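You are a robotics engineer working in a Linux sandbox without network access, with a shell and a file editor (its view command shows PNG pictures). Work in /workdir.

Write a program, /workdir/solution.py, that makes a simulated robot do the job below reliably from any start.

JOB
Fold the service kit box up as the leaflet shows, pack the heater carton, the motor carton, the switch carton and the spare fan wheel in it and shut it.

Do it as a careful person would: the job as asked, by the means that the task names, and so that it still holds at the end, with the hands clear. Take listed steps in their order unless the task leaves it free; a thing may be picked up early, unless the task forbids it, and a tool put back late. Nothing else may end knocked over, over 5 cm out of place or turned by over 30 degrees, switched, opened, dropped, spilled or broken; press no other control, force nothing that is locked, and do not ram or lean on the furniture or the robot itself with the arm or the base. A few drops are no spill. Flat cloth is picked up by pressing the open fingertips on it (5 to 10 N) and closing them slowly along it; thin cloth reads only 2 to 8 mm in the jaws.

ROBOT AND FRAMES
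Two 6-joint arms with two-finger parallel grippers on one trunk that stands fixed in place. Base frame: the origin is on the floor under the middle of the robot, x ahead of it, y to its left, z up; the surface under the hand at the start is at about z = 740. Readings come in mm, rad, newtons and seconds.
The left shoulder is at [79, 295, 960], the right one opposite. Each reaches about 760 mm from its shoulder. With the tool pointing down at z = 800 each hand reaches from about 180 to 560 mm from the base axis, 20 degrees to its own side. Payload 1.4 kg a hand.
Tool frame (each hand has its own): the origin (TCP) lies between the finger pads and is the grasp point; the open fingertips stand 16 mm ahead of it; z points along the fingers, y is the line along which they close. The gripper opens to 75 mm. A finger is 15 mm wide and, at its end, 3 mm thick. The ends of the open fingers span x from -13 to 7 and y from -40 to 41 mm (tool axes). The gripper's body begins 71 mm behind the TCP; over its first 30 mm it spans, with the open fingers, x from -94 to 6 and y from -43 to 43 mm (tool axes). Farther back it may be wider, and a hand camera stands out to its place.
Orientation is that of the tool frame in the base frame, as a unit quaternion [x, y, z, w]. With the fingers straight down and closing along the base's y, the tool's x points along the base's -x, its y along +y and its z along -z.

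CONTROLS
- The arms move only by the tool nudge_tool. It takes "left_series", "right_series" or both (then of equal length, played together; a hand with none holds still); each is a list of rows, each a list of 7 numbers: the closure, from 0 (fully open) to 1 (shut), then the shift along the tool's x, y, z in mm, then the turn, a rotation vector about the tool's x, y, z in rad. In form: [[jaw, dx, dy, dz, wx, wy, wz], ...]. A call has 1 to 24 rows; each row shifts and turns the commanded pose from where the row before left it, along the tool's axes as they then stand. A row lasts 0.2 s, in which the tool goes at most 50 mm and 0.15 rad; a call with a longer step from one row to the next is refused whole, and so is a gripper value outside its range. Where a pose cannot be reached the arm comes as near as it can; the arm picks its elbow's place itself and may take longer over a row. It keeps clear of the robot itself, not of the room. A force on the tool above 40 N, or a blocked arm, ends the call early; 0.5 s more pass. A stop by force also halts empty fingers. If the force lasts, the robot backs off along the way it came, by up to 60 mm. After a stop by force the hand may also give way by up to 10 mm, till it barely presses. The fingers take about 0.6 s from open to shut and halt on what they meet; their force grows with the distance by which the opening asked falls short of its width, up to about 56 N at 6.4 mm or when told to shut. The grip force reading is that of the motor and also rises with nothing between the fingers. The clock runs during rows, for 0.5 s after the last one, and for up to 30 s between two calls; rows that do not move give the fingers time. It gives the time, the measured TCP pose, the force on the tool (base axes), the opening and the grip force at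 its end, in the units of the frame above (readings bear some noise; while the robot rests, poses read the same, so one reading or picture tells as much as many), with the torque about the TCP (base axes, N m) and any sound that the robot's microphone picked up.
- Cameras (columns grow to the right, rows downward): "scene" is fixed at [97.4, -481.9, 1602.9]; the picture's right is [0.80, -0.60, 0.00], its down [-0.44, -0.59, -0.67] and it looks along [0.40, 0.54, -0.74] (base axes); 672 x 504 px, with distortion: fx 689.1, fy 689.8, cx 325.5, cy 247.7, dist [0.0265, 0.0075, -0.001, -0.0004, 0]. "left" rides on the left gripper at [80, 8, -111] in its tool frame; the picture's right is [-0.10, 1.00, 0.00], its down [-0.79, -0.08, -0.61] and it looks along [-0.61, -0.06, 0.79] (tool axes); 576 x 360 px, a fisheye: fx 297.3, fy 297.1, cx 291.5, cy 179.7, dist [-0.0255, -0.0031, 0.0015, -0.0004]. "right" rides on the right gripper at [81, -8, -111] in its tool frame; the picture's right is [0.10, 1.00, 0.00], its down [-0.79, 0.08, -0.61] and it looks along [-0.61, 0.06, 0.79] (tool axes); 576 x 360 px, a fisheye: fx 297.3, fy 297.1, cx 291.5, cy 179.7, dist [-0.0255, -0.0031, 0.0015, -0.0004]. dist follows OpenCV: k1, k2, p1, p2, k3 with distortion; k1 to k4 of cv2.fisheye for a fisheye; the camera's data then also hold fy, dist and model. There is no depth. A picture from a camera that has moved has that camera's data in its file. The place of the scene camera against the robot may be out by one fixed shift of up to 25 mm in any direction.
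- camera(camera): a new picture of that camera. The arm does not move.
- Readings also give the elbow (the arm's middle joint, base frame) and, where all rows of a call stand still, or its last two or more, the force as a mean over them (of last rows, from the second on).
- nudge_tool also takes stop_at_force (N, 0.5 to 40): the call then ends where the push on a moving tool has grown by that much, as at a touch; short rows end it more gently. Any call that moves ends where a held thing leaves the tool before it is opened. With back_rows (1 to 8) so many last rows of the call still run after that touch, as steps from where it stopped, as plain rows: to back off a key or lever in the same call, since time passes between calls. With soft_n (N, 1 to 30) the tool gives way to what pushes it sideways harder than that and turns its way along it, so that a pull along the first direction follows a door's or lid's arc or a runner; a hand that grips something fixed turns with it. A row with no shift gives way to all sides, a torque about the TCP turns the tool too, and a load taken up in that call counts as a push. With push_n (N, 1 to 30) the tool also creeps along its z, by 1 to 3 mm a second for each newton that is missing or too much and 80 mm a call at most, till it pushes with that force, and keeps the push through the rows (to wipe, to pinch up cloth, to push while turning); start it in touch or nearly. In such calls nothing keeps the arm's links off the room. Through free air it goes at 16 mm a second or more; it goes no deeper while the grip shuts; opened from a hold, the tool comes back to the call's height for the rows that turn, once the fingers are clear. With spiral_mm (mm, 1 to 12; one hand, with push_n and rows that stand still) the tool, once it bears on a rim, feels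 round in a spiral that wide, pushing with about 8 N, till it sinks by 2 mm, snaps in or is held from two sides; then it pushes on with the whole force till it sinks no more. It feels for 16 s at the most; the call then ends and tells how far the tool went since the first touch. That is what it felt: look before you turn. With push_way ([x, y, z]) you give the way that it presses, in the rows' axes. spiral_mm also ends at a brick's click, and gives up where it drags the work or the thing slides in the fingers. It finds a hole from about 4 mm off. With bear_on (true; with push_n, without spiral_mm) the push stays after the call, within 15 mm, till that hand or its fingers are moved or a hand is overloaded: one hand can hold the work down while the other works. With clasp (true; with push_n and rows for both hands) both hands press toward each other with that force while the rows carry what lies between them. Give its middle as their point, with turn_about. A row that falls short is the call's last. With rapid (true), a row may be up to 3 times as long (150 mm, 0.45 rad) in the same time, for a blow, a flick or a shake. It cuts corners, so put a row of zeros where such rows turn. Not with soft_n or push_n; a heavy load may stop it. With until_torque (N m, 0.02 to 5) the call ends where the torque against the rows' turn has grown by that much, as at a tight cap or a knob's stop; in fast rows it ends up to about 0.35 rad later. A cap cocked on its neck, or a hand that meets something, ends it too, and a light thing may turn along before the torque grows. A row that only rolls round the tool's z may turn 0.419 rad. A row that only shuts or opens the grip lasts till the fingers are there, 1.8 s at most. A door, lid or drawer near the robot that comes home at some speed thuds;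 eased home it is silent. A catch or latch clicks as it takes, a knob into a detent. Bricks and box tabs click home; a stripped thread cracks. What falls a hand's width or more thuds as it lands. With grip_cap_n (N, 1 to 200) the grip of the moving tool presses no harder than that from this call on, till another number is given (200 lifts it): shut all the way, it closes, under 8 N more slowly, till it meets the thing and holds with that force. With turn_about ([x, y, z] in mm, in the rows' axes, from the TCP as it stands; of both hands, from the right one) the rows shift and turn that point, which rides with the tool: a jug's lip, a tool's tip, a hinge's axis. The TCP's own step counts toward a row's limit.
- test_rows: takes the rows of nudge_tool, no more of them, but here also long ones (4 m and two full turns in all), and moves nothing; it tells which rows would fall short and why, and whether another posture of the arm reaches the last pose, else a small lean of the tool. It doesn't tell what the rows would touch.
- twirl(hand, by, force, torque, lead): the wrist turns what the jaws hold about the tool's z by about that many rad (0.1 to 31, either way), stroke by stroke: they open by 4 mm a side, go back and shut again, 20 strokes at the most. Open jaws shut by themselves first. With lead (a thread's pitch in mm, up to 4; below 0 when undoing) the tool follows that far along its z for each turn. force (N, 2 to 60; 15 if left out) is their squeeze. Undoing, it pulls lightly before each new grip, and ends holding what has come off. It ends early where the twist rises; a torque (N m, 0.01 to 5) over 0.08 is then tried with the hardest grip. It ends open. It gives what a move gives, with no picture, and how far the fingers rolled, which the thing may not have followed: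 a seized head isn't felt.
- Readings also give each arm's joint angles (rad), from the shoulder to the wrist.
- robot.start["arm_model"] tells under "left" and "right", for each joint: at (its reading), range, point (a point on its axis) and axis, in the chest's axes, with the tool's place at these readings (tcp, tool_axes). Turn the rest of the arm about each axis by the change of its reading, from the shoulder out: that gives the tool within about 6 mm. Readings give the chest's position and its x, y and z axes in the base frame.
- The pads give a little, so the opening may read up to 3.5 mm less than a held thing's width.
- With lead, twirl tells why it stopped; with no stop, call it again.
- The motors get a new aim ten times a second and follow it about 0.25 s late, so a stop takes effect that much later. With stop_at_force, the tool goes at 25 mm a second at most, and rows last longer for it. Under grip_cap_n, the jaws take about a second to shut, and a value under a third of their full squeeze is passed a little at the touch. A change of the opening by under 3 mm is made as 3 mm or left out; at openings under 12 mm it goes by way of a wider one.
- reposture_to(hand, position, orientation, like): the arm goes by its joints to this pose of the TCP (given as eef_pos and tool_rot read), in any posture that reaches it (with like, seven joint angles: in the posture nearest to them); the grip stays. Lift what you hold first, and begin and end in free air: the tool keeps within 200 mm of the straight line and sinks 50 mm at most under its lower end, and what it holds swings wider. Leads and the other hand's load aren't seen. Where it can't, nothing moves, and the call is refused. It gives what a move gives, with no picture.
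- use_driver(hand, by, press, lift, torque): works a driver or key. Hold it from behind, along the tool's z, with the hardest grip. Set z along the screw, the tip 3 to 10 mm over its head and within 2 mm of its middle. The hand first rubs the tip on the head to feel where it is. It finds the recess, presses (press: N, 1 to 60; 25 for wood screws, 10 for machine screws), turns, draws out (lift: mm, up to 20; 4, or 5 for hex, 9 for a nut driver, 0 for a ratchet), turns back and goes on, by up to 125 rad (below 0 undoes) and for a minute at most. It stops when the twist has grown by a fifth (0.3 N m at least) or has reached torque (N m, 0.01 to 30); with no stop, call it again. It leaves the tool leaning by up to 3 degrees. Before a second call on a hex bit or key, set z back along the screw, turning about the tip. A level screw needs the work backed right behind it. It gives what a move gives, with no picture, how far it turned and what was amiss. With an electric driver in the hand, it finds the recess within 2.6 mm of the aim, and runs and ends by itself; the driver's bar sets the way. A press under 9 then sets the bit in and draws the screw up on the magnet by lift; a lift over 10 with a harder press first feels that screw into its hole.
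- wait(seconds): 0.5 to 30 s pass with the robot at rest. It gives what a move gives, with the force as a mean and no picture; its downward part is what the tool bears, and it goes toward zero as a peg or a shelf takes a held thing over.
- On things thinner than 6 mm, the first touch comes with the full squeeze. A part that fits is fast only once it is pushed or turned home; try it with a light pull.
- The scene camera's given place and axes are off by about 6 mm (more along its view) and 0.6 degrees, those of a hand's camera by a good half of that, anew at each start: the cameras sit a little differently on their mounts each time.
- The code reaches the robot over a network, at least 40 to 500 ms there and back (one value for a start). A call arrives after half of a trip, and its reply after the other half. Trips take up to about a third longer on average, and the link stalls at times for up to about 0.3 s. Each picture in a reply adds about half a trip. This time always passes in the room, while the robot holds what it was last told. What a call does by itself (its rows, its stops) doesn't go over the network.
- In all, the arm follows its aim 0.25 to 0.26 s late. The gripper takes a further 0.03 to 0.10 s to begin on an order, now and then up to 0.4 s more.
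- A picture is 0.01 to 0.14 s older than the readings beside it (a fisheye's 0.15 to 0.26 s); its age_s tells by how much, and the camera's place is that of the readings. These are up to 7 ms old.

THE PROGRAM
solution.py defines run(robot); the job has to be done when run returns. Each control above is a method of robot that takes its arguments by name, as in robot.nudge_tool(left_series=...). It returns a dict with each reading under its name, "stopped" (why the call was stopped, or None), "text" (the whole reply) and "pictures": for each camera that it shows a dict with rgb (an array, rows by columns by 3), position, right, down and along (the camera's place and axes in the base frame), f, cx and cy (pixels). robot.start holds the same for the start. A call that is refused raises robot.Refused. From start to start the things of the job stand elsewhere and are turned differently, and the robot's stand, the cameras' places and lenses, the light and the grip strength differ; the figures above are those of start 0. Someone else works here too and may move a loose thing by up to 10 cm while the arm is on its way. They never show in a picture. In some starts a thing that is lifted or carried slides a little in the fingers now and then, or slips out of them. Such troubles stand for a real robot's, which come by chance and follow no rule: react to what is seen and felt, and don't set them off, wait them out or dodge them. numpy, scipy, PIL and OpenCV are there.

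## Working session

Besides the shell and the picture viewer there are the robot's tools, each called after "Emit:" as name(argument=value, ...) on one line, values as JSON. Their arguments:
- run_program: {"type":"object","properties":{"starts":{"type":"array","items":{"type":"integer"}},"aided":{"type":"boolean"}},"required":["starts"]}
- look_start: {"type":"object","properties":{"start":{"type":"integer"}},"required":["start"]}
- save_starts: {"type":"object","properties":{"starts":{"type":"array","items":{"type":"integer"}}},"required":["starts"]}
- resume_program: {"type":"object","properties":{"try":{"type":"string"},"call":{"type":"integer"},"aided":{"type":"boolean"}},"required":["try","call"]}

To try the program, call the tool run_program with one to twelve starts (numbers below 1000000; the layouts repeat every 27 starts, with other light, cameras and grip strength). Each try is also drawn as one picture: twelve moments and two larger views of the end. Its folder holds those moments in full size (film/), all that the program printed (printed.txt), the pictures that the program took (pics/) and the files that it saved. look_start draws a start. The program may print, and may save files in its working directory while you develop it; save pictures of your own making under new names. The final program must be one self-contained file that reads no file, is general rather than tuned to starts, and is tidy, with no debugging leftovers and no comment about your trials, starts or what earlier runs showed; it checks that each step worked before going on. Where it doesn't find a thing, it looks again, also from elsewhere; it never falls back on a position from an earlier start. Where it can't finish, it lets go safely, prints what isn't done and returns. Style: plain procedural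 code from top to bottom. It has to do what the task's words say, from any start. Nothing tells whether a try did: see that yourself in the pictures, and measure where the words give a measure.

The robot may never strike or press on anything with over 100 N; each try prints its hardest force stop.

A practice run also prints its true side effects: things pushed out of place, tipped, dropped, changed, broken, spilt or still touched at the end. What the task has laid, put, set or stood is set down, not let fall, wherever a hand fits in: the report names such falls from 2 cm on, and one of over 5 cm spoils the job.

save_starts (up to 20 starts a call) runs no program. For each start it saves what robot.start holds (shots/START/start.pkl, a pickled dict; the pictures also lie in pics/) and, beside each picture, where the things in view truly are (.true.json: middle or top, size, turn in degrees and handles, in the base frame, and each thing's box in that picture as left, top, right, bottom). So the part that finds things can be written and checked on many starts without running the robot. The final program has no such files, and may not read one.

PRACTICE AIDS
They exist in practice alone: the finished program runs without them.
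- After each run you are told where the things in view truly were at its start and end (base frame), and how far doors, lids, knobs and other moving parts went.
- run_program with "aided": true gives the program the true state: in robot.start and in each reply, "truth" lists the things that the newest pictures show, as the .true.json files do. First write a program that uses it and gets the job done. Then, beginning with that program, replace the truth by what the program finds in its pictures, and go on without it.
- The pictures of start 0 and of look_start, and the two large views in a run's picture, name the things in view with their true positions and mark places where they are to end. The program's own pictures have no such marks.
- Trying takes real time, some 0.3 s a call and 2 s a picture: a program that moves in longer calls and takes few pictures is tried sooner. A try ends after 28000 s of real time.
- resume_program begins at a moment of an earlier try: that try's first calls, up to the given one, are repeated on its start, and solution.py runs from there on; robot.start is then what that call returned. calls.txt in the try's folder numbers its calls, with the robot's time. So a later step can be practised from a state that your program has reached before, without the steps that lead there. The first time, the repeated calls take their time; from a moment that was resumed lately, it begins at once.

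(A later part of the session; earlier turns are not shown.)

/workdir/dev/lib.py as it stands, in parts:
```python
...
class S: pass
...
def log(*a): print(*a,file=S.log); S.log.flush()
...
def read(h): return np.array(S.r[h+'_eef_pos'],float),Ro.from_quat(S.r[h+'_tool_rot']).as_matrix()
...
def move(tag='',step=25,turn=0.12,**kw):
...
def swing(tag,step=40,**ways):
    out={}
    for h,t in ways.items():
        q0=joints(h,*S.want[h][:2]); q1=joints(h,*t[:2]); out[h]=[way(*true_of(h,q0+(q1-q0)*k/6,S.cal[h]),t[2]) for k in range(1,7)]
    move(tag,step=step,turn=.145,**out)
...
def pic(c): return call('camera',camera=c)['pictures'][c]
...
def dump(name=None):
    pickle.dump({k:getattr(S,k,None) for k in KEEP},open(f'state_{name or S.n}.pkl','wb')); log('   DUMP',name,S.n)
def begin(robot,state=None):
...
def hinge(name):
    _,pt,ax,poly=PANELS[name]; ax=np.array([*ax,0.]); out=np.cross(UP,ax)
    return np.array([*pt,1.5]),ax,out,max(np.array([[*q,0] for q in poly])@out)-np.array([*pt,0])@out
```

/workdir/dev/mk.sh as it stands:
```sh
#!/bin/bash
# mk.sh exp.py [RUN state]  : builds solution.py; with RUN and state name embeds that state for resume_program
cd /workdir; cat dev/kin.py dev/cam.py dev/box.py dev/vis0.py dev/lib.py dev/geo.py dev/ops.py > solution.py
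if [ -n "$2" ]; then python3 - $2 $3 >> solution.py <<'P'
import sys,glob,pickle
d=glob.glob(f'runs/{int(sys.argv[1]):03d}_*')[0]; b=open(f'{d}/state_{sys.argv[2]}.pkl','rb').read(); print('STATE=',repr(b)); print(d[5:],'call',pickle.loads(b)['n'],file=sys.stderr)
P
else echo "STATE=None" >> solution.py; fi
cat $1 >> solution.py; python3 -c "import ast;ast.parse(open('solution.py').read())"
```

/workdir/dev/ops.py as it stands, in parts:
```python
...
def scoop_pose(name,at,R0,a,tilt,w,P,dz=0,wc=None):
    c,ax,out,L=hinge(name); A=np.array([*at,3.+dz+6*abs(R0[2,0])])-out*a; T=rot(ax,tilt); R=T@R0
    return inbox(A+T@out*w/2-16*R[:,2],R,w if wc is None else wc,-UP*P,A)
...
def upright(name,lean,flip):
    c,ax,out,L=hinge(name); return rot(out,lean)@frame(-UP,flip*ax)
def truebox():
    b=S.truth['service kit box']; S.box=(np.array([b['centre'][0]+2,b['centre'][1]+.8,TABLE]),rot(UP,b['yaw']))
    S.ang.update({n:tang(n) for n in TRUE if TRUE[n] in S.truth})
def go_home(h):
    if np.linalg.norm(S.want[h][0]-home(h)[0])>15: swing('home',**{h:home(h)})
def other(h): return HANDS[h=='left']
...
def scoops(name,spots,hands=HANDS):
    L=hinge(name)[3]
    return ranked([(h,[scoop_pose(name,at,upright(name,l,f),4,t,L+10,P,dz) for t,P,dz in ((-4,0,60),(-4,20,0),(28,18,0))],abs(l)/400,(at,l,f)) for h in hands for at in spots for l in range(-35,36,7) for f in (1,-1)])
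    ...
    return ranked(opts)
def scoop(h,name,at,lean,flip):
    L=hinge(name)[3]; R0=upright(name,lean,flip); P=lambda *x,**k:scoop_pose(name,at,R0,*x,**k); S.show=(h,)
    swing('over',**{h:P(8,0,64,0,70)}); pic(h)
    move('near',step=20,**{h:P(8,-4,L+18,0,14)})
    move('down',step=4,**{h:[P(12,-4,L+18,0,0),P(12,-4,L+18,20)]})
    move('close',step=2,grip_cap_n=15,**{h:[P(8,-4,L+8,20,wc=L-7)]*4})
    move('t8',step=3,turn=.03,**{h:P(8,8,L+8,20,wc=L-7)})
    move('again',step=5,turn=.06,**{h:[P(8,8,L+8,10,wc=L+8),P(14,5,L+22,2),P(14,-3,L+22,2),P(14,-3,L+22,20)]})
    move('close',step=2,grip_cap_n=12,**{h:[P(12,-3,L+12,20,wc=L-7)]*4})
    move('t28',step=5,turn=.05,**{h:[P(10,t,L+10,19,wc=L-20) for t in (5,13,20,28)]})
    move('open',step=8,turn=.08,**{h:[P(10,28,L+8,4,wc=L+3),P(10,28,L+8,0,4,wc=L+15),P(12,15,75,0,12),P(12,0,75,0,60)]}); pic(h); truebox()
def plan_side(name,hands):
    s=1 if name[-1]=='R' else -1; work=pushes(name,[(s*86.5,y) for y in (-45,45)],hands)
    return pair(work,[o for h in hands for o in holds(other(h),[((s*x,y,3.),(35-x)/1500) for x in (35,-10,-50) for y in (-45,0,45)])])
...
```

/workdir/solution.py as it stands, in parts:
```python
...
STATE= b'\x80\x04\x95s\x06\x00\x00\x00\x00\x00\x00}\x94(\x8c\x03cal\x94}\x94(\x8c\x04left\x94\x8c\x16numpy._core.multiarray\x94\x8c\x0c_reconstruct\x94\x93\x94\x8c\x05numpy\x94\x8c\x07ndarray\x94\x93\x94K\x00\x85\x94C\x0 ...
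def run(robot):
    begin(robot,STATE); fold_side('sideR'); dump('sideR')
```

Emit:
resume_program(try="017_start5", call=31, aided=true)

```text
start 5: the program ran to its end; ended at 132 s after 34 calls; force stops 0; side effects: none; picture: runs/027_start5/film.png
truly, at the start (base frame, mm): service kit box middle [423.0, 6.0, 741.0], turned 172.0 degrees; heater carton middle [442.0, 275.0, 753.0], turned 2.0 degrees; service kit box inside top [422.0, 4.0, 743.0], turned 172.0 degrees; motor carton middle [692.0, 149.0, 753.0], turned -20.0 degrees; switch carton middle [465.0, -357.0, 751.0], turned -180.0 degrees; spare fan wheel middle [513.0, -282.0, 748.0], turned -163.0 degrees; service kit box right side middle [312.0, 20.0, 741.0], turned to 0.0 degrees (shut 90.0, open 0.0); service kit box right front ear middle [325.0, 114.0, 741.0], turned to -0.0 degrees (shut 90.0, open 0.0); service kit box right lid wing middle [299.0, -165.0, 741.0], turned to 0.0 degrees (shut 90.0, open 0.0); service kit box right back ear middle [300.0, -72.0, 741.0], turned to 0.0 degrees (shut 90.0, open 0.0); service kit box lid middle [399.0, -175.0, 741.0], turned to -0.0 degrees (shut 90.0, open 0.0); service kit box back wall middle [410.0, -87.0, 741.0], turned to -0.0 degrees (shut 90.0, open 0.0); service kit box front wall middle [435.0, 99.0, 741.0], turned to -0.0 degrees (shut 90.0, open 0.0); service kit box wall top middle [439.0, 126.0, 741.0], turned to -0.0 degrees (shut 90.0, open 0.0); service kit box lid flap middle [388.0, -258.0, 741.0], turned to 0.0 degrees (shut 90.0, open 0.0); service kit box inner wall middle [442.0, 153.0, 741.0], turned to -0.0 degrees (shut 90.0, open 0.0)
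truly, at the end (base frame, mm): service kit box middle [417.0, 43.0, 742.0], turned 174.0 degrees; heater carton middle [442.0, 275.0, 753.0], turned 2.0 degrees; service kit box inside top [417.0, 41.0, 743.0], turned 174.0 degrees; motor carton middle [692.0, 149.0, 753.0], turned -20.0 degrees; switch carton middle [465.0, -357.0, 751.0], turned -180.0 degrees; spare fan wheel middle [513.0, -282.0, 748.0], turned -163.0 degrees; service kit box back wall middle [408.0, -51.0, 742.0], turned to 0.0 degrees (shut 90.0, open 0.0); service kit box left back ear middle [519.0, -61.0, 742.0], turned to 0.0 degrees (shut 90.0, open 0.0); service kit box left side middle [528.0, 32.0, 742.0], turned to 0.0 degrees (shut 90.0, open 0.0); service kit box right front ear middle [316.0, 148.0, 744.0], turned to 0.0 degrees (shut 90.0, open 0.0); service kit box right side middle [307.0, 53.0, 744.0], turned to 5.4 degrees (shut 90.0, open 0.0); service kit box front wall middle [427.0, 136.0, 742.0], turned to 0.0 degrees (shut 90.0, open 0.0); service kit box lid middle [400.0, -139.0, 742.0], turned to -0.0 degrees (shut 90.0, open 0.0); service kit box left lid wing middle [499.0, -152.0, 742.0], turned to 0.0 degrees (shut 90.0, open 0.0); service kit box wall top middle [429.0, 164.0, 742.0], turned to -0.0 degrees (shut 90.0, open 0.0); service kit box left front ear middle [537.0, 126.0, 742.0], turned to 0.0 degrees (shut 90.0, open 0.0)
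truly, parts that move: service kit box right side turns from 90 (shut) to 0 (open) degrees: 0 at the start, 0 to 12.1 on the way, 5.4 at the end; service kit box right front ear turns from 90 (shut) to 0 (open) degrees: -0 at the start, -0 to -0 on the way, 0 at the end; service kit box right lid wing turns from 90 (shut) to 0 (open) degrees: 0 at the start, 0 to 0 on the way, 0 at the end; service kit box right back ear turns from 90 (shut) to 0 (open) degrees: 0 at the start, 0 to 0 on the way, 0 at the end; service kit box lid turns from 90 (shut) to 0 (open) degrees: -0 at the start, -0 to -0 on the way, -0 at the end; service kit box back wall turns from 90 (shut) to 0 (open) degrees: -0 at the start, -0 to -0 on the way, 0 at the end; service kit box front wall turns from 90 (shut) to 0 (open) degrees: -0 at the start, -0 to -0 on the way, 0 at the end; service kit box wall top turns from 90 (shut) to 0 (open) degrees: -0 at the start, -0 to -0 on the way, -0 at the end
```

```bash
cd /workdir; cat runs/027*/log.txt
```

```text
scoop 0.3 left ((86.5, -40), 0, 1)
#32 over l:[110,-41,74] e[-1,-1,1] F[-3,1,0] o64 g0 | 411 39 742 y177 t0 
#34 near l:[110,-40,17] e[-1,0,2] F[-1,-1,1] o67 g0 |  
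#35 down l:[113,-39,0] e[5,1,0] F[-3,1,20] o67 g0 |  
#36 close l:[115,-39,0] e[8,1,-1] F[-1,0,20] o54 g15 | 408 40 742 y178 t0 
#37 t8 l:[113,-40,6] e[6,0,-1] F[3,0,19] o53 g12 | 408 40 741 y178 t0 rs=12
#38 again l:[117,-41,0] e[9,-1,-1] F[4,-1,21] o71 g0 | 412 40 742 y177 t0 
#39 close l:[111,-41,0] e[6,-1,-1] F[2,0,19] o54 g9 | 411 40 742 y177 t0 
#40 t28 l:[100,-39,10] e[-2,1,-7] F[3,-2,17] o28 g0 | 412 40 742 y177 t0 rs=4
#41 open l:[111,-40,62] e[-1,0,-1] F[-4,2,-1] o75 g0 | 415 40 742 y176 t0 
   pair 0.11 0.23 left ((86.5, -45), 28, 1, 12) 0.15 (array([-50.,  45.,   3.]), (10, 25, -55), 20) 58.0
#43 over l:[130,-44,67] e[0,1,0] F[-4,2,0] o48 g0 |  
#44 over r:[-50,48,83] e[0,3,3] F[9,4,0] o0 g46 |  
#45 near r:[-52,46,20] e[-1,1,3] F[11,5,2] o0 g46 |  
#46 hold r:[-49,48,1] e[1,3,-3] F[-1,1,20] o0 g46 | 415 40 741 y176 t0 
#48 near l:[130,-45,23] e[-1,0,2] F[0,1,1] o30 g0 r:[-49,48,1] e[1,3,-3] F[-1,1,18] o0 g46 |  
#49 down l:[130,-45,8] e[-1,0,1] F[0,0,0] o30 g0 r:[-49,48,1] e[1,3,-3] F[-1,1,20] o0 g46 |  
#50 under l:[118,-48,8] e[-2,-3,1] F[6,-1,2] o30 g3 r:[-44,49,1] e[6,4,-4] F[-5,2,19] o0 g46 | 416 40 741 y176 t0 
#51 f25 l:[69,-35,46] e[-45,10,21] F[-1,1,-1] o30 g0 r:[-43,49,0] e[6,3,-4] F[-4,2,19] o0 g46 | 418 42 741 y174 t0 rs=5
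#52 f40 l:[60,-37,56] e[-46,8,22] F[3,0,-1] o30 g0 r:[-43,49,0] e[6,3,-4] F[-10,0,18] o0 g46 |  
#53 f60 l:[59,-37,52] e[-33,8,20] F[-2,2,-1] o30 g0 r:[-46,48,1] e[4,3,-4] F[-5,1,18] o0 g46 |  
#54 f80 l:[44,-39,50] e[-34,6,16] F[2,0,-2] o30 g0 r:[-46,48,1] e[4,3,-4] F[-5,0,20] o0 g46 |  
#55 f95 l:[37,-41,48] e[-32,3,12] F[5,-1,0] o30 g0 r:[-46,48,1] e[4,3,-3] F[-3,1,21] o0 g46 | 417 42 741 y174 t0 
#56 f105 l:[32,-43,47] e[-30,2,9] F[3,-1,1] o30 g0 r:[-46,48,2] e[4,2,-3] F[-2,2,19] o0 g46 |  
#57 f112 l:[30,-44,43] e[-28,1,7] F[2,-1,0] o30 g0 r:[-46,48,2] e[3,2,-3] F[-4,1,19] o0 g46 |  
#59 back l:[88,-46,35] e[0,-1,-2] F[-3,0,0] o30 g0 r:[-48,47,1] e[2,2,-3] F[4,2,19] o0 g46 |  
#60 wait l:[88,-46,35] e[1,-1,-2] F[-1,0,-2] o30 g0 r:[-49,47,1] e[1,2,-3] F[2,2,18] o0 g46 |  
#61 wait l:[89,-46,35] e[1,-1,-2] F[-1,0,-1] o30 g0 r:[-49,47,1] e[1,2,-3] F[0,1,18] o0 g46 | 417 43 741 y174 t0 
#62 up l:[88,-47,105] e[0,-2,-2] F[0,0,-2] o30 g0 r:[-49,47,1] e[1,2,-3] F[2,1,19] o0 g46 |  
#63 up l:[88,-46,105] e[1,-1,-2] F[0,0,0] o30 g0 r:[-49,45,71] e[0,0,-4] F[-1,-1,-1] o0 g46 | 417 43 742 y174 t0 
   DUMP sideR 65
```

```bash
cd /workdir; python3 - <<'E'
s=open('dev/ops.py').read()
i=s.index('def scoop(h'); j=s.index('def plan_side')
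s=s[:i]+'''def scoop(h,name,at,lean,flip):
    L=hinge(name)[3]; R0=upright(name,lean,flip); P=lambda *x,**k:scoop_pose(name,at,R0,*x,**k); S.show=(h,)
    swing('over',**{h:P(8,0,64,0,70)}); pic(h)
    move('near',step=20,**{h:P(8,-4,L+16,0,14)})
    move('down',step=4,**{h:[P(7,-4,L+16,0,0),P(7,-4,L+16,20)]})
    move('close',step=2,grip_cap_n=30,**{h:[P(0,-4,L,20,wc=L-11)]*5})
    move('t8',step=4,turn=.04,**{h:P(0,8,L,20,wc=L-11)})
    move('t18',step=4,turn=.04,**{h:P(0,18,L,18,wc=L-11)})
    move('t30',step=5,turn=.05,**{h:P(0,30,L,14,wc=L-11)})
    move('open',step=8,turn=.08,**{h:[P(0,30,L,3,wc=L-3),P(0,30,L,0,4,wc=L+12),P(12,15,75,0,12),P(12,0,75,0,60)]}); pic(h); truebox()
'''+s[j:]
open('dev/ops.py','w').write(s)
E
cat > dev/e1.py <<'E'
def run(robot):
    begin(robot,STATE)
    for name,spots in (('sideR',[(86.5,-40),(86.5,40)]),('sideL',[(-86.5,-40),(-86.5,40)]),('inner',[(0,-125)]),('wingR',[(82,196)]),('wingL',[(-82,196)]),('flap',[(0,246)])):
        truebox(); sc,h,_,d=scoops(name,spots)[0]; log('=== scoop',name,round(sc,2),h,d); go_home(other(h)); scoop(h,name,*d)
    dump('scooped')
E
sed -i 's/return np.array(\[\*pt,1.5\]),ax,out,max(np.array(\[\[\*q,0\] for q in poly\])@out)-np.array(\[\*pt,0\])@out/return np.array([*pt,1.5]),ax,out,max(np.array([[*q,0] for q in poly])@out)-np.array([*pt,0])@out-3*(name=="inner")/' dev/lib.py
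dev/mk.sh dev/e1.py 17 flat
```

```text
017_start5 call 31
```

Emit:
resume_program(try="017_start5", call=31, aided=true)

```text
start 5: the program ran to its end; ended at 185 s after 62 calls; force stops 0; side effects: none; picture: runs/028_start5/film.png
truly, at the start (base frame, mm): service kit box middle [423.0, 6.0, 741.0], turned 172.0 degrees; heater carton middle [442.0, 275.0, 753.0], turned 2.0 degrees; service kit box inside top [422.0, 4.0, 743.0], turned 172.0 degrees; motor carton middle [692.0, 149.0, 753.0], turned -20.0 degrees; switch carton middle [465.0, -357.0, 751.0], turned -180.0 degrees; spare fan wheel middle [513.0, -282.0, 748.0], turned -163.0 degrees; service kit box right side middle [312.0, 20.0, 741.0], turned to 0.0 degrees (shut 90.0, open 0.0); service kit box right front ear middle [325.0, 114.0, 741.0], turned to -0.0 degrees (shut 90.0, open 0.0); service kit box right lid wing middle [299.0, -165.0, 741.0], turned to 0.0 degrees (shut 90.0, open 0.0); service kit box right back ear middle [300.0, -72.0, 741.0], turned to 0.0 degrees (shut 90.0, open 0.0); service kit box lid middle [399.0, -175.0, 741.0], turned to -0.0 degrees (shut 90.0, open 0.0); service kit box back wall middle [410.0, -87.0, 741.0], turned to -0.0 degrees (shut 90.0, open 0.0); service kit box front wall middle [435.0, 99.0, 741.0], turned to -0.0 degrees (shut 90.0, open 0.0); service kit box wall top middle [439.0, 126.0, 741.0], turned to -0.0 degrees (shut 90.0, open 0.0); service kit box lid flap middle [388.0, -258.0, 741.0], turned to 0.0 degrees (shut 90.0, open 0.0); service kit box inner wall middle [442.0, 153.0, 741.0], turned to -0.0 degrees (shut 90.0, open 0.0)
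truly, at the end (base frame, mm): service kit box middle [408.0, 42.0, 742.0], turned 177.0 degrees; heater carton middle [442.0, 275.0, 753.0], turned 2.0 degrees; service kit box inside top [408.0, 41.0, 743.0], turned 177.0 degrees; motor carton middle [692.0, 149.0, 753.0], turned -20.0 degrees; switch carton middle [465.0, -357.0, 751.0], turned -180.0 degrees; spare fan wheel middle [513.0, -282.0, 748.0], turned -163.0 degrees; service kit box lid flap middle [394.0, -224.0, 742.0], turned to 0.0 degrees (shut 90.0, open 0.0); service kit box lid middle [398.0, -140.0, 741.0], turned to 0.0 degrees (shut 90.0, open 0.0); service kit box left lid wing middle [498.0, -148.0, 742.0], turned to 0.1 degrees (shut 90.0, open 0.0); service kit box right lid wing middle [298.0, -138.0, 742.0], turned to 0.1 degrees (shut 90.0, open 0.0); service kit box back wall middle [403.0, -51.0, 742.0], turned to 0.0 degrees (shut 90.0, open 0.0); service kit box right back ear middle [292.0, -45.0, 746.0], turned to 0.0 degrees (shut 90.0, open 0.0); service kit box left back ear middle [514.0, -57.0, 742.0], turned to 0.0 degrees (shut 90.0, open 0.0); service kit box inner wall middle [415.0, 191.0, 742.0], turned to 0.2 degrees (shut 90.0, open 0.0); service kit box right front ear middle [302.0, 143.0, 746.0], turned to 0.0 degrees (shut 90.0, open 0.0); service kit box wall top middle [414.0, 164.0, 742.0], turned to 0.3 degrees (shut 90.0, open 0.0)
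truly, parts that move: service kit box right side turns from 90 (shut) to 0 (open) degrees: 0 at the start, 0 to 31.9 on the way, 10.2 at the end; service kit box right front ear turns from 90 (shut) to 0 (open) degrees: -0 at the start, -0 to -0 on the way, 0 at the end; service kit box right lid wing turns from 90 (shut) to 0 (open) degrees: 0 at the start, 0 to 1.6 on the way, 0.1 at the end; service kit box right back ear turns from 90 (shut) to 0 (open) degrees: 0 at the start, 0 to 0 on the way, 0 at the end; service kit box lid turns from 90 (shut) to 0 (open) degrees: -0 at the start, -0 to 0.1 on the way, 0 at the end; service kit box back wall turns from 90 (shut) to 0 (open) degrees: -0 at the start, -0.1 to -0 on the way, 0 at the end; service kit box front wall turns from 90 (shut) to 0 (open) degrees: -0 at the start, -0.1 to 0.2 on the way, -0.1 at the end; service kit box wall top turns from 90 (shut) to 0 (open) degrees: -0 at the start, -0.4 to 0.3 on the way, 0.3 at the end
```

```bash
cd /workdir; grep -v "near\|over\|home" runs/028*/log.txt
```

```text
=== scoop sideR 0.3 left ((86.5, -40), 0, 1)
#35 down l:[116,-40,0] e[3,-1,-1] F[-6,1,21] o64 g0 |  
#36 close l:[119,-40,0] e[8,0,-1] F[0,1,20] o41 g19 | 410 40 742 y178 t0 
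#37 t8 l:[118,-40,6] e[7,0,0] F[3,0,19] o41 g18 |  rs=11
#38 t18 l:[116,-40,11] e[6,0,1] F[4,-1,17] o41 g18 | 410 40 741 y178 t0 rs=21
#39 t30 l:[112,-40,17] e[5,1,2] F[4,-1,14] o41 g17 |  rs=32
#40 open l:[112,-39,61] e[0,1,-2] F[-3,3,-2] o75 g0 | 412 40 742 y177 t0 rs=10
=== scoop sideL -0.07 left ((-86.5, -40), -35, 1)
#46 down l:[-110,-44,-3] e[2,-3,-7] F[2,1,19] o64 g0 |  
#47 close l:[-115,-43,-2] e[-4,-3,-6] F[0,0,19] o40 g10 | 414 41 742 y177 t0 ls=1
#48 t8 l:[-112,-44,1] e[-2,-4,-8] F[-3,0,18] o38 g0 |  
#49 t18 l:[-111,-44,5] e[-1,-4,-9] F[-5,3,14] o37 g0 |  
#50 t30 l:[-108,-43,9] e[-1,-2,-9] F[-4,3,10] o37 g0 |  
#51 open l:[-113,-40,69] e[-1,0,2] F[7,0,1] o75 g0 | 412 41 742 y178 t0 
=== scoop inner 0.3 left ((0, -125), 0, -1)
#56 down l:[-1,-152,-2] e[0,-2,-3] F[-1,3,19] o62 g0 |  
#57 close l:[0,-154,-2] e[0,-6,-3] F[4,-2,18] o37 g18 | 412 44 742 y178 t0 iwl=1
#58 t8 l:[-1,-153,4] e[-1,-6,-2] F[2,-3,18] o37 g17 |  iwl=10
#59 t18 l:[-2,-151,7] e[-1,-4,-3] F[0,-1,16] o34 g0 |  
#60 t30 l:[-2,-149,12] e[-2,-4,-3] F[2,-2,13] o34 g0 |  
#61 open l:[-2,-150,61] e[-2,0,-2] F[0,2,-1] o74 g0 | 410 37 742 y178 t0 
=== scoop wingR 0.3 right ((82, 196), 0, -1)
#67 down r:[108,196,1] e[5,0,0] F[-4,-1,18] o56 g0 |  
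#68 close r:[112,197,1] e[9,1,0] F[0,0,19] o32 g17 | 408 37 742 y177 t0 rlw=2
#69 t8 r:[110,196,4] e[8,0,-2] F[4,2,18] o29 g0 |  
#70 t18 r:[109,196,7] e[8,0,-2] F[3,1,16] o28 g0 |  
#71 t30 r:[107,196,11] e[7,0,-2] F[4,2,12] o28 g0 |  
#72 open r:[108,197,63] e[0,1,0] F[-2,-1,-1] o75 g0 | 411 37 742 y178 t0 
=== scoop wingL 0.18 right ((-82, 196), 0, 1)
#77 down r:[-103,194,-1] e[0,-2,-2] F[7,2,18] o56 g0 |  
#78 close r:[-105,193,0] e[-3,-3,-2] F[3,-1,18] o33 g23 | 411 38 742 y178 t0 llw=2
#79 t8 r:[-103,192,3] e[-1,-4,-3] F[-3,-2,17] o29 g0 | 411 37 742 y178 t0 
#80 t18 r:[-102,192,5] e[-1,-4,-4] F[-3,-1,16] o29 g0 |  
#81 t30 r:[-100,192,7] e[-1,-4,-5] F[-4,-1,9] o29 g0 |  
#82 open r:[-107,196,65] e[1,0,2] F[9,5,0] o75 g0 | 409 37 742 y177 t0 
=== scoop flap 0.3 right ((0, 246), 0, 1)
#87 down r:[2,270,-1] e[1,3,-2] F[0,-2,20] o56 g0 |  
#88 close r:[1,274,0] e[1,7,-2] F[4,2,18] o33 g18 | 408 36 742 y177 t0 lf=1
#89 t8 r:[1,271,5] e[1,5,-1] F[1,3,20] o32 g17 |  lf=11
#90 t18 r:[1,269,7] e[1,4,-3] F[1,2,16] o29 g0 | 408 35 742 y177 t0 
#91 t30 r:[1,267,10] e[0,3,-3] F[4,5,12] o29 g0 |  
#92 open r:[0,271,62] e[0,-1,-1] F[-4,-1,-2] o75 g0 | 408 42 742 y177 t0 
   DUMP scooped 93
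```

```bash
cd /workdir; ls; ls dev; wc -l dev/*.py
```

```text
dev
pics
runs
shots
solution.py
start0
v
box.py
cam.py
e1.py
e2.py
e_scoop1.py
geo.py
kin.py
lib.py
mk.sh
mot.py
off.py
ops.py
p2.py
p3.py
p4.py
p5.py
p6.py
plan.py
sheet.py
t1.py
t2.py
t3.py
t4.py
t5.py
vis0.py
   19 dev/box.py
   36 dev/cam.py
    5 dev/e1.py
   20 dev/e2.py
   20 dev/e_scoop1.py
   59 dev/geo.py
   38 dev/kin.py
  138 dev/lib.py
   83 dev/mot.py
    6 dev/off.py
   67 dev/ops.py
   33 dev/p2.py
    8 dev/p3.py
   28 dev/p4.py
   38 dev/p5.py
    5 dev/p6.py
   57 dev/plan.py
   18 dev/sheet.py
   49 dev/t1.py
   17 dev/t2.py
   51 dev/t3.py
   19 dev/t4.py
   11 dev/t5.py
   69 dev/vis0.py
  894 total
```

```bash
cd /workdir/dev; cat kin.py cam.py box.py
```

```text
import numpy as np
from scipy.spatial.transform import Rotation as Ro
SIDE={'left':1,'right':-1}
LO=np.array([-2.58,-1.536,0.035,-1.536,-1.536,-2.059]); HI=np.array([2.58,2.059,3.054,1.536,1.536,2.059])
def unit(v):
    v=np.asarray(v,float); return v/np.linalg.norm(v)
def ik(hand,p,R):
    """joint angles (left-arm signs), reach reserve, and joint places"""
    base=np.array([60.,300.*SIDE[hand],960.])
    w=p-166.2*R[:,2]-44.4*R[:,0]-base
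    yaw=np.arctan2(w[1],w[0]); e=np.array([np.cos(yaw),np.sin(yaw),0]); a=np.array([-e[1],e[0],0]); up=np.array([0,0,1.])
    z=R[:,2]; j5=np.arcsin(np.clip(z@a,-1,1)); s=np.arctan2(z@e,z[2])%(2*np.pi)
    d=np.sin(s)*e+np.cos(s)*up
    x0=np.cross(a,d)
    j6=np.arctan2(R[:,0]@np.cross(z,x0),R[:,0]@x0)
    k=w-74*d-20*e; r,h=k@e,k[2]; L=np.hypot(r,h)
    c=np.clip((L*L-264**2-252.3**2)/(2*264*252.3),-1,1); b=np.arccos(c)
    j2=np.arctan2(r,h)-np.arctan2(252.3*np.sin(b),264+252.3*c); j3=b+0.2402
    q=np.array([-yaw,j2,j3,s-j2-j3,j5,-j6])
    sh=base+20*e
    return q,516.3-L,[sh,sh+264*(np.sin(j2)*e+np.cos(j2)*up),base+w-74*d,base+w]
def margin(hand,p,R):
    q,res,_=ik(hand,p,R)
    return min(np.min(q-LO),np.min(HI-q),res/100)
def frame(z,x):
    z=unit(z); x=np.asarray(x,float); x=unit(x-z*(x@z)); return np.array([x,np.cross(z,x),z]).T
def rot(axis,deg): return Ro.from_rotvec(unit(axis)*np.radians(deg)).as_matrix()
def fk(hand,q):
    """tool pose, and the axes and points of the joints"""
    base=np.array([60.,300.*SIDE[hand],960.]); up=np.array([0,0,1.])
    e=np.array([np.cos(q[0]),-np.sin(q[0]),0]); a=np.array([-e[1],e[0],0])
    dr=lambda t:np.sin(t)*e+np.cos(t)*up
    p2=base+20*e; p3=p2+264*dr(q[1]); p4=p3+252.3*dr(q[1]+q[2]-0.2402); d=dr(q[1]+q[2]+q[3]); w=p4+74*d
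    x0=np.cross(a,d); z=d*np.cos(q[4])+a*np.sin(q[4]); x=x0*np.cos(q[5])-np.cross(z,x0)*np.sin(q[5])
    R=np.array([x,np.cross(z,x),z]).T
    return w+166.2*z+44.4*x,R,np.array([-up,a,a,a,-x0,-z]),np.array([base,p2,p3,p4,w,w])
def jac(hand,q,p):
    _,_,ax,pt=fk(hand,q); return np.vstack([np.cross(ax,(p-pt)/1000).T,ax.T])
import numpy as np, cv2, json, pickle
def load(path):
    c=json.load(open(path[:-4]+'.json')); c['rgb']=cv2.imread(path)[:,:,::-1].copy()
    for k in ('position','right','down','along','dist'): c[k]=np.array(c[k],float)
    return c
def cam_R(c):
    R=np.array([c['right'],c['down'],c['along']],float).T
    u,_,v=np.linalg.svd(R); return u@v
def lens(c,q):
    d=c['dist']
    if c['model']=='fisheye':
        r=np.hypot(q[...,0],q[...,1])+1e-9; t=np.arctan2(r,q[...,2]); t2=t*t
        s=t*(1+t2*(d[0]+t2*(d[1]+t2*(d[2]+t2*d[3]))))/r
        x,y=q[...,0]*s,q[...,1]*s
    else:
        z=np.maximum(q[...,2],1e-3); a,b=q[...,0]/z,q[...,1]/z; r2=a*a+b*b
        k=1+r2*(d[0]+r2*(d[1]+r2*d[4]))
        x=a*k+2*d[2]*a*b+d[3]*(r2+2*a*a); y=b*k+d[2]*(r2+2*b*b)+2*d[3]*a*b
    return np.stack([c['cx']+c['f']*x,c['cy']+c['fy']*y],-1)
def project(c,P): return lens(c,(np.asarray(P,float)-c['position'])@cam_R(c))
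def rays_cam(c,uv):
    uv=np.asarray(uv,float).reshape(-1,1,2); K=np.array([[c['f'],0,c['cx']],[0,c['fy'],c['cy']],[0,0,1]])
    if c['model']=='fisheye':
        x=(uv[:,0,0]-c['cx'])/c['f']; y=(uv[:,0,1]-c['cy'])/c['fy']; td=np.hypot(x,y)+1e-9; t=td.copy(); d=c['dist']
        for _ in range(8):
            t2=t*t; t=td/(1+t2*(d[0]+t2*(d[1]+t2*(d[2]+t2*d[3]))))
        return np.stack([x/td*np.sin(t),y/td*np.sin(t),np.cos(t)],-1)
    n=cv2.undistortPoints(uv,K,c['dist'])[:,0]; q=np.c_[n,np.ones(len(n))]; return q/np.linalg.norm(q,axis=1)[:,None]
def on_plane(c,uv,z):
    d=rays_cam(c,uv)@cam_R(c).T; return c['position']+d*((z-c['position'][2])/d[:,2])[:,None]
def rectify(c,o,yaw,xr,yr,s=3,z=743):
    X,Y=np.meshgrid(np.arange(xr[0],xr[1],1/s),np.arange(yr[1],yr[0],-1/s))
    a=np.radians(yaw); P=np.stack([o[0]+np.cos(a)*X-np.sin(a)*Y,o[1]+np.sin(a)*X+np.cos(a)*Y,X*0+z],-1)
    uv=project(c,P).astype(np.float32)
    return cv2.remap(c['rgb'],uv[...,0],uv[...,1],cv2.INTER_CUBIC)
def save(p,im): cv2.imwrite(p,np.ascontiguousarray(im[:,:,::-1]))
import numpy as np, cv2
from scipy.spatial.transform import Rotation as Ro
TH=3.0
def mirror(half): return half+[(-x,y) for x,y in half[::-1]]
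# name: (parent, hinge point, hinge axis, outline in the flat blank)
PANELS={'floor':(None,None,None,mirror([(86.5,-69),(86.5,69)])),
 'front':('floor',(0,-69),(-1,0),mirror([(86.5,-118),(86.5,-69)])),
 'top':('front',(0,-118),(-1,0),mirror([(82.5,-125),(82.5,-118)])),
 'inner':('top',(0,-125),(-1,0),mirror([(30,-170),(31.5,-173),(62.5,-173),(64,-170),(80,-170),(82,-125)])),
 'back':('floor',(0,69),(1,0),mirror([(85.5,69),(85.5,118)])),
 'lid':('back',(0,118),(1,0),mirror([(82,118),(82,246)])),
 'flap':('lid',(0,246),(1,0),mirror([(77,246),(65.5,286)]))}
for s,n in ((1,'R'),(-1,'L')):
    m=lambda pts:[(s*x,y) for x,y in pts][::s]
    PANELS['side'+n]=('floor',(s*86.5,0),(0,-s),m([(86.5,-65.5),(135,-65.5),(135,65.5),(86.5,65.5)]))
    PANELS['fear'+n]=('side'+n,(0,-65.5),(-1,0),m([(88.5,-124),(123,-124),(133.5,-103),(133.5,-65.5),(88.5,-65.5)]))
    PANELS['bear'+n]=('side'+n,(0,65.5),(1,0),m([(88.5,65.5),(133.5,65.5),(133.5,101),(123,121),(88.5,121)]))
    PANELS['wing'+n]=('lid',(s*82,0),(0,-s),m([(82,124),(91,127),(101,135),(112,150),(122,169),(122,224),(82,239)]))
SLOTS=[[(s*x,y) for x,y in [(29,-62.5),(29,-58),(65,-58),(65,-62.5)]][::s] for s in (1,-1)]
```

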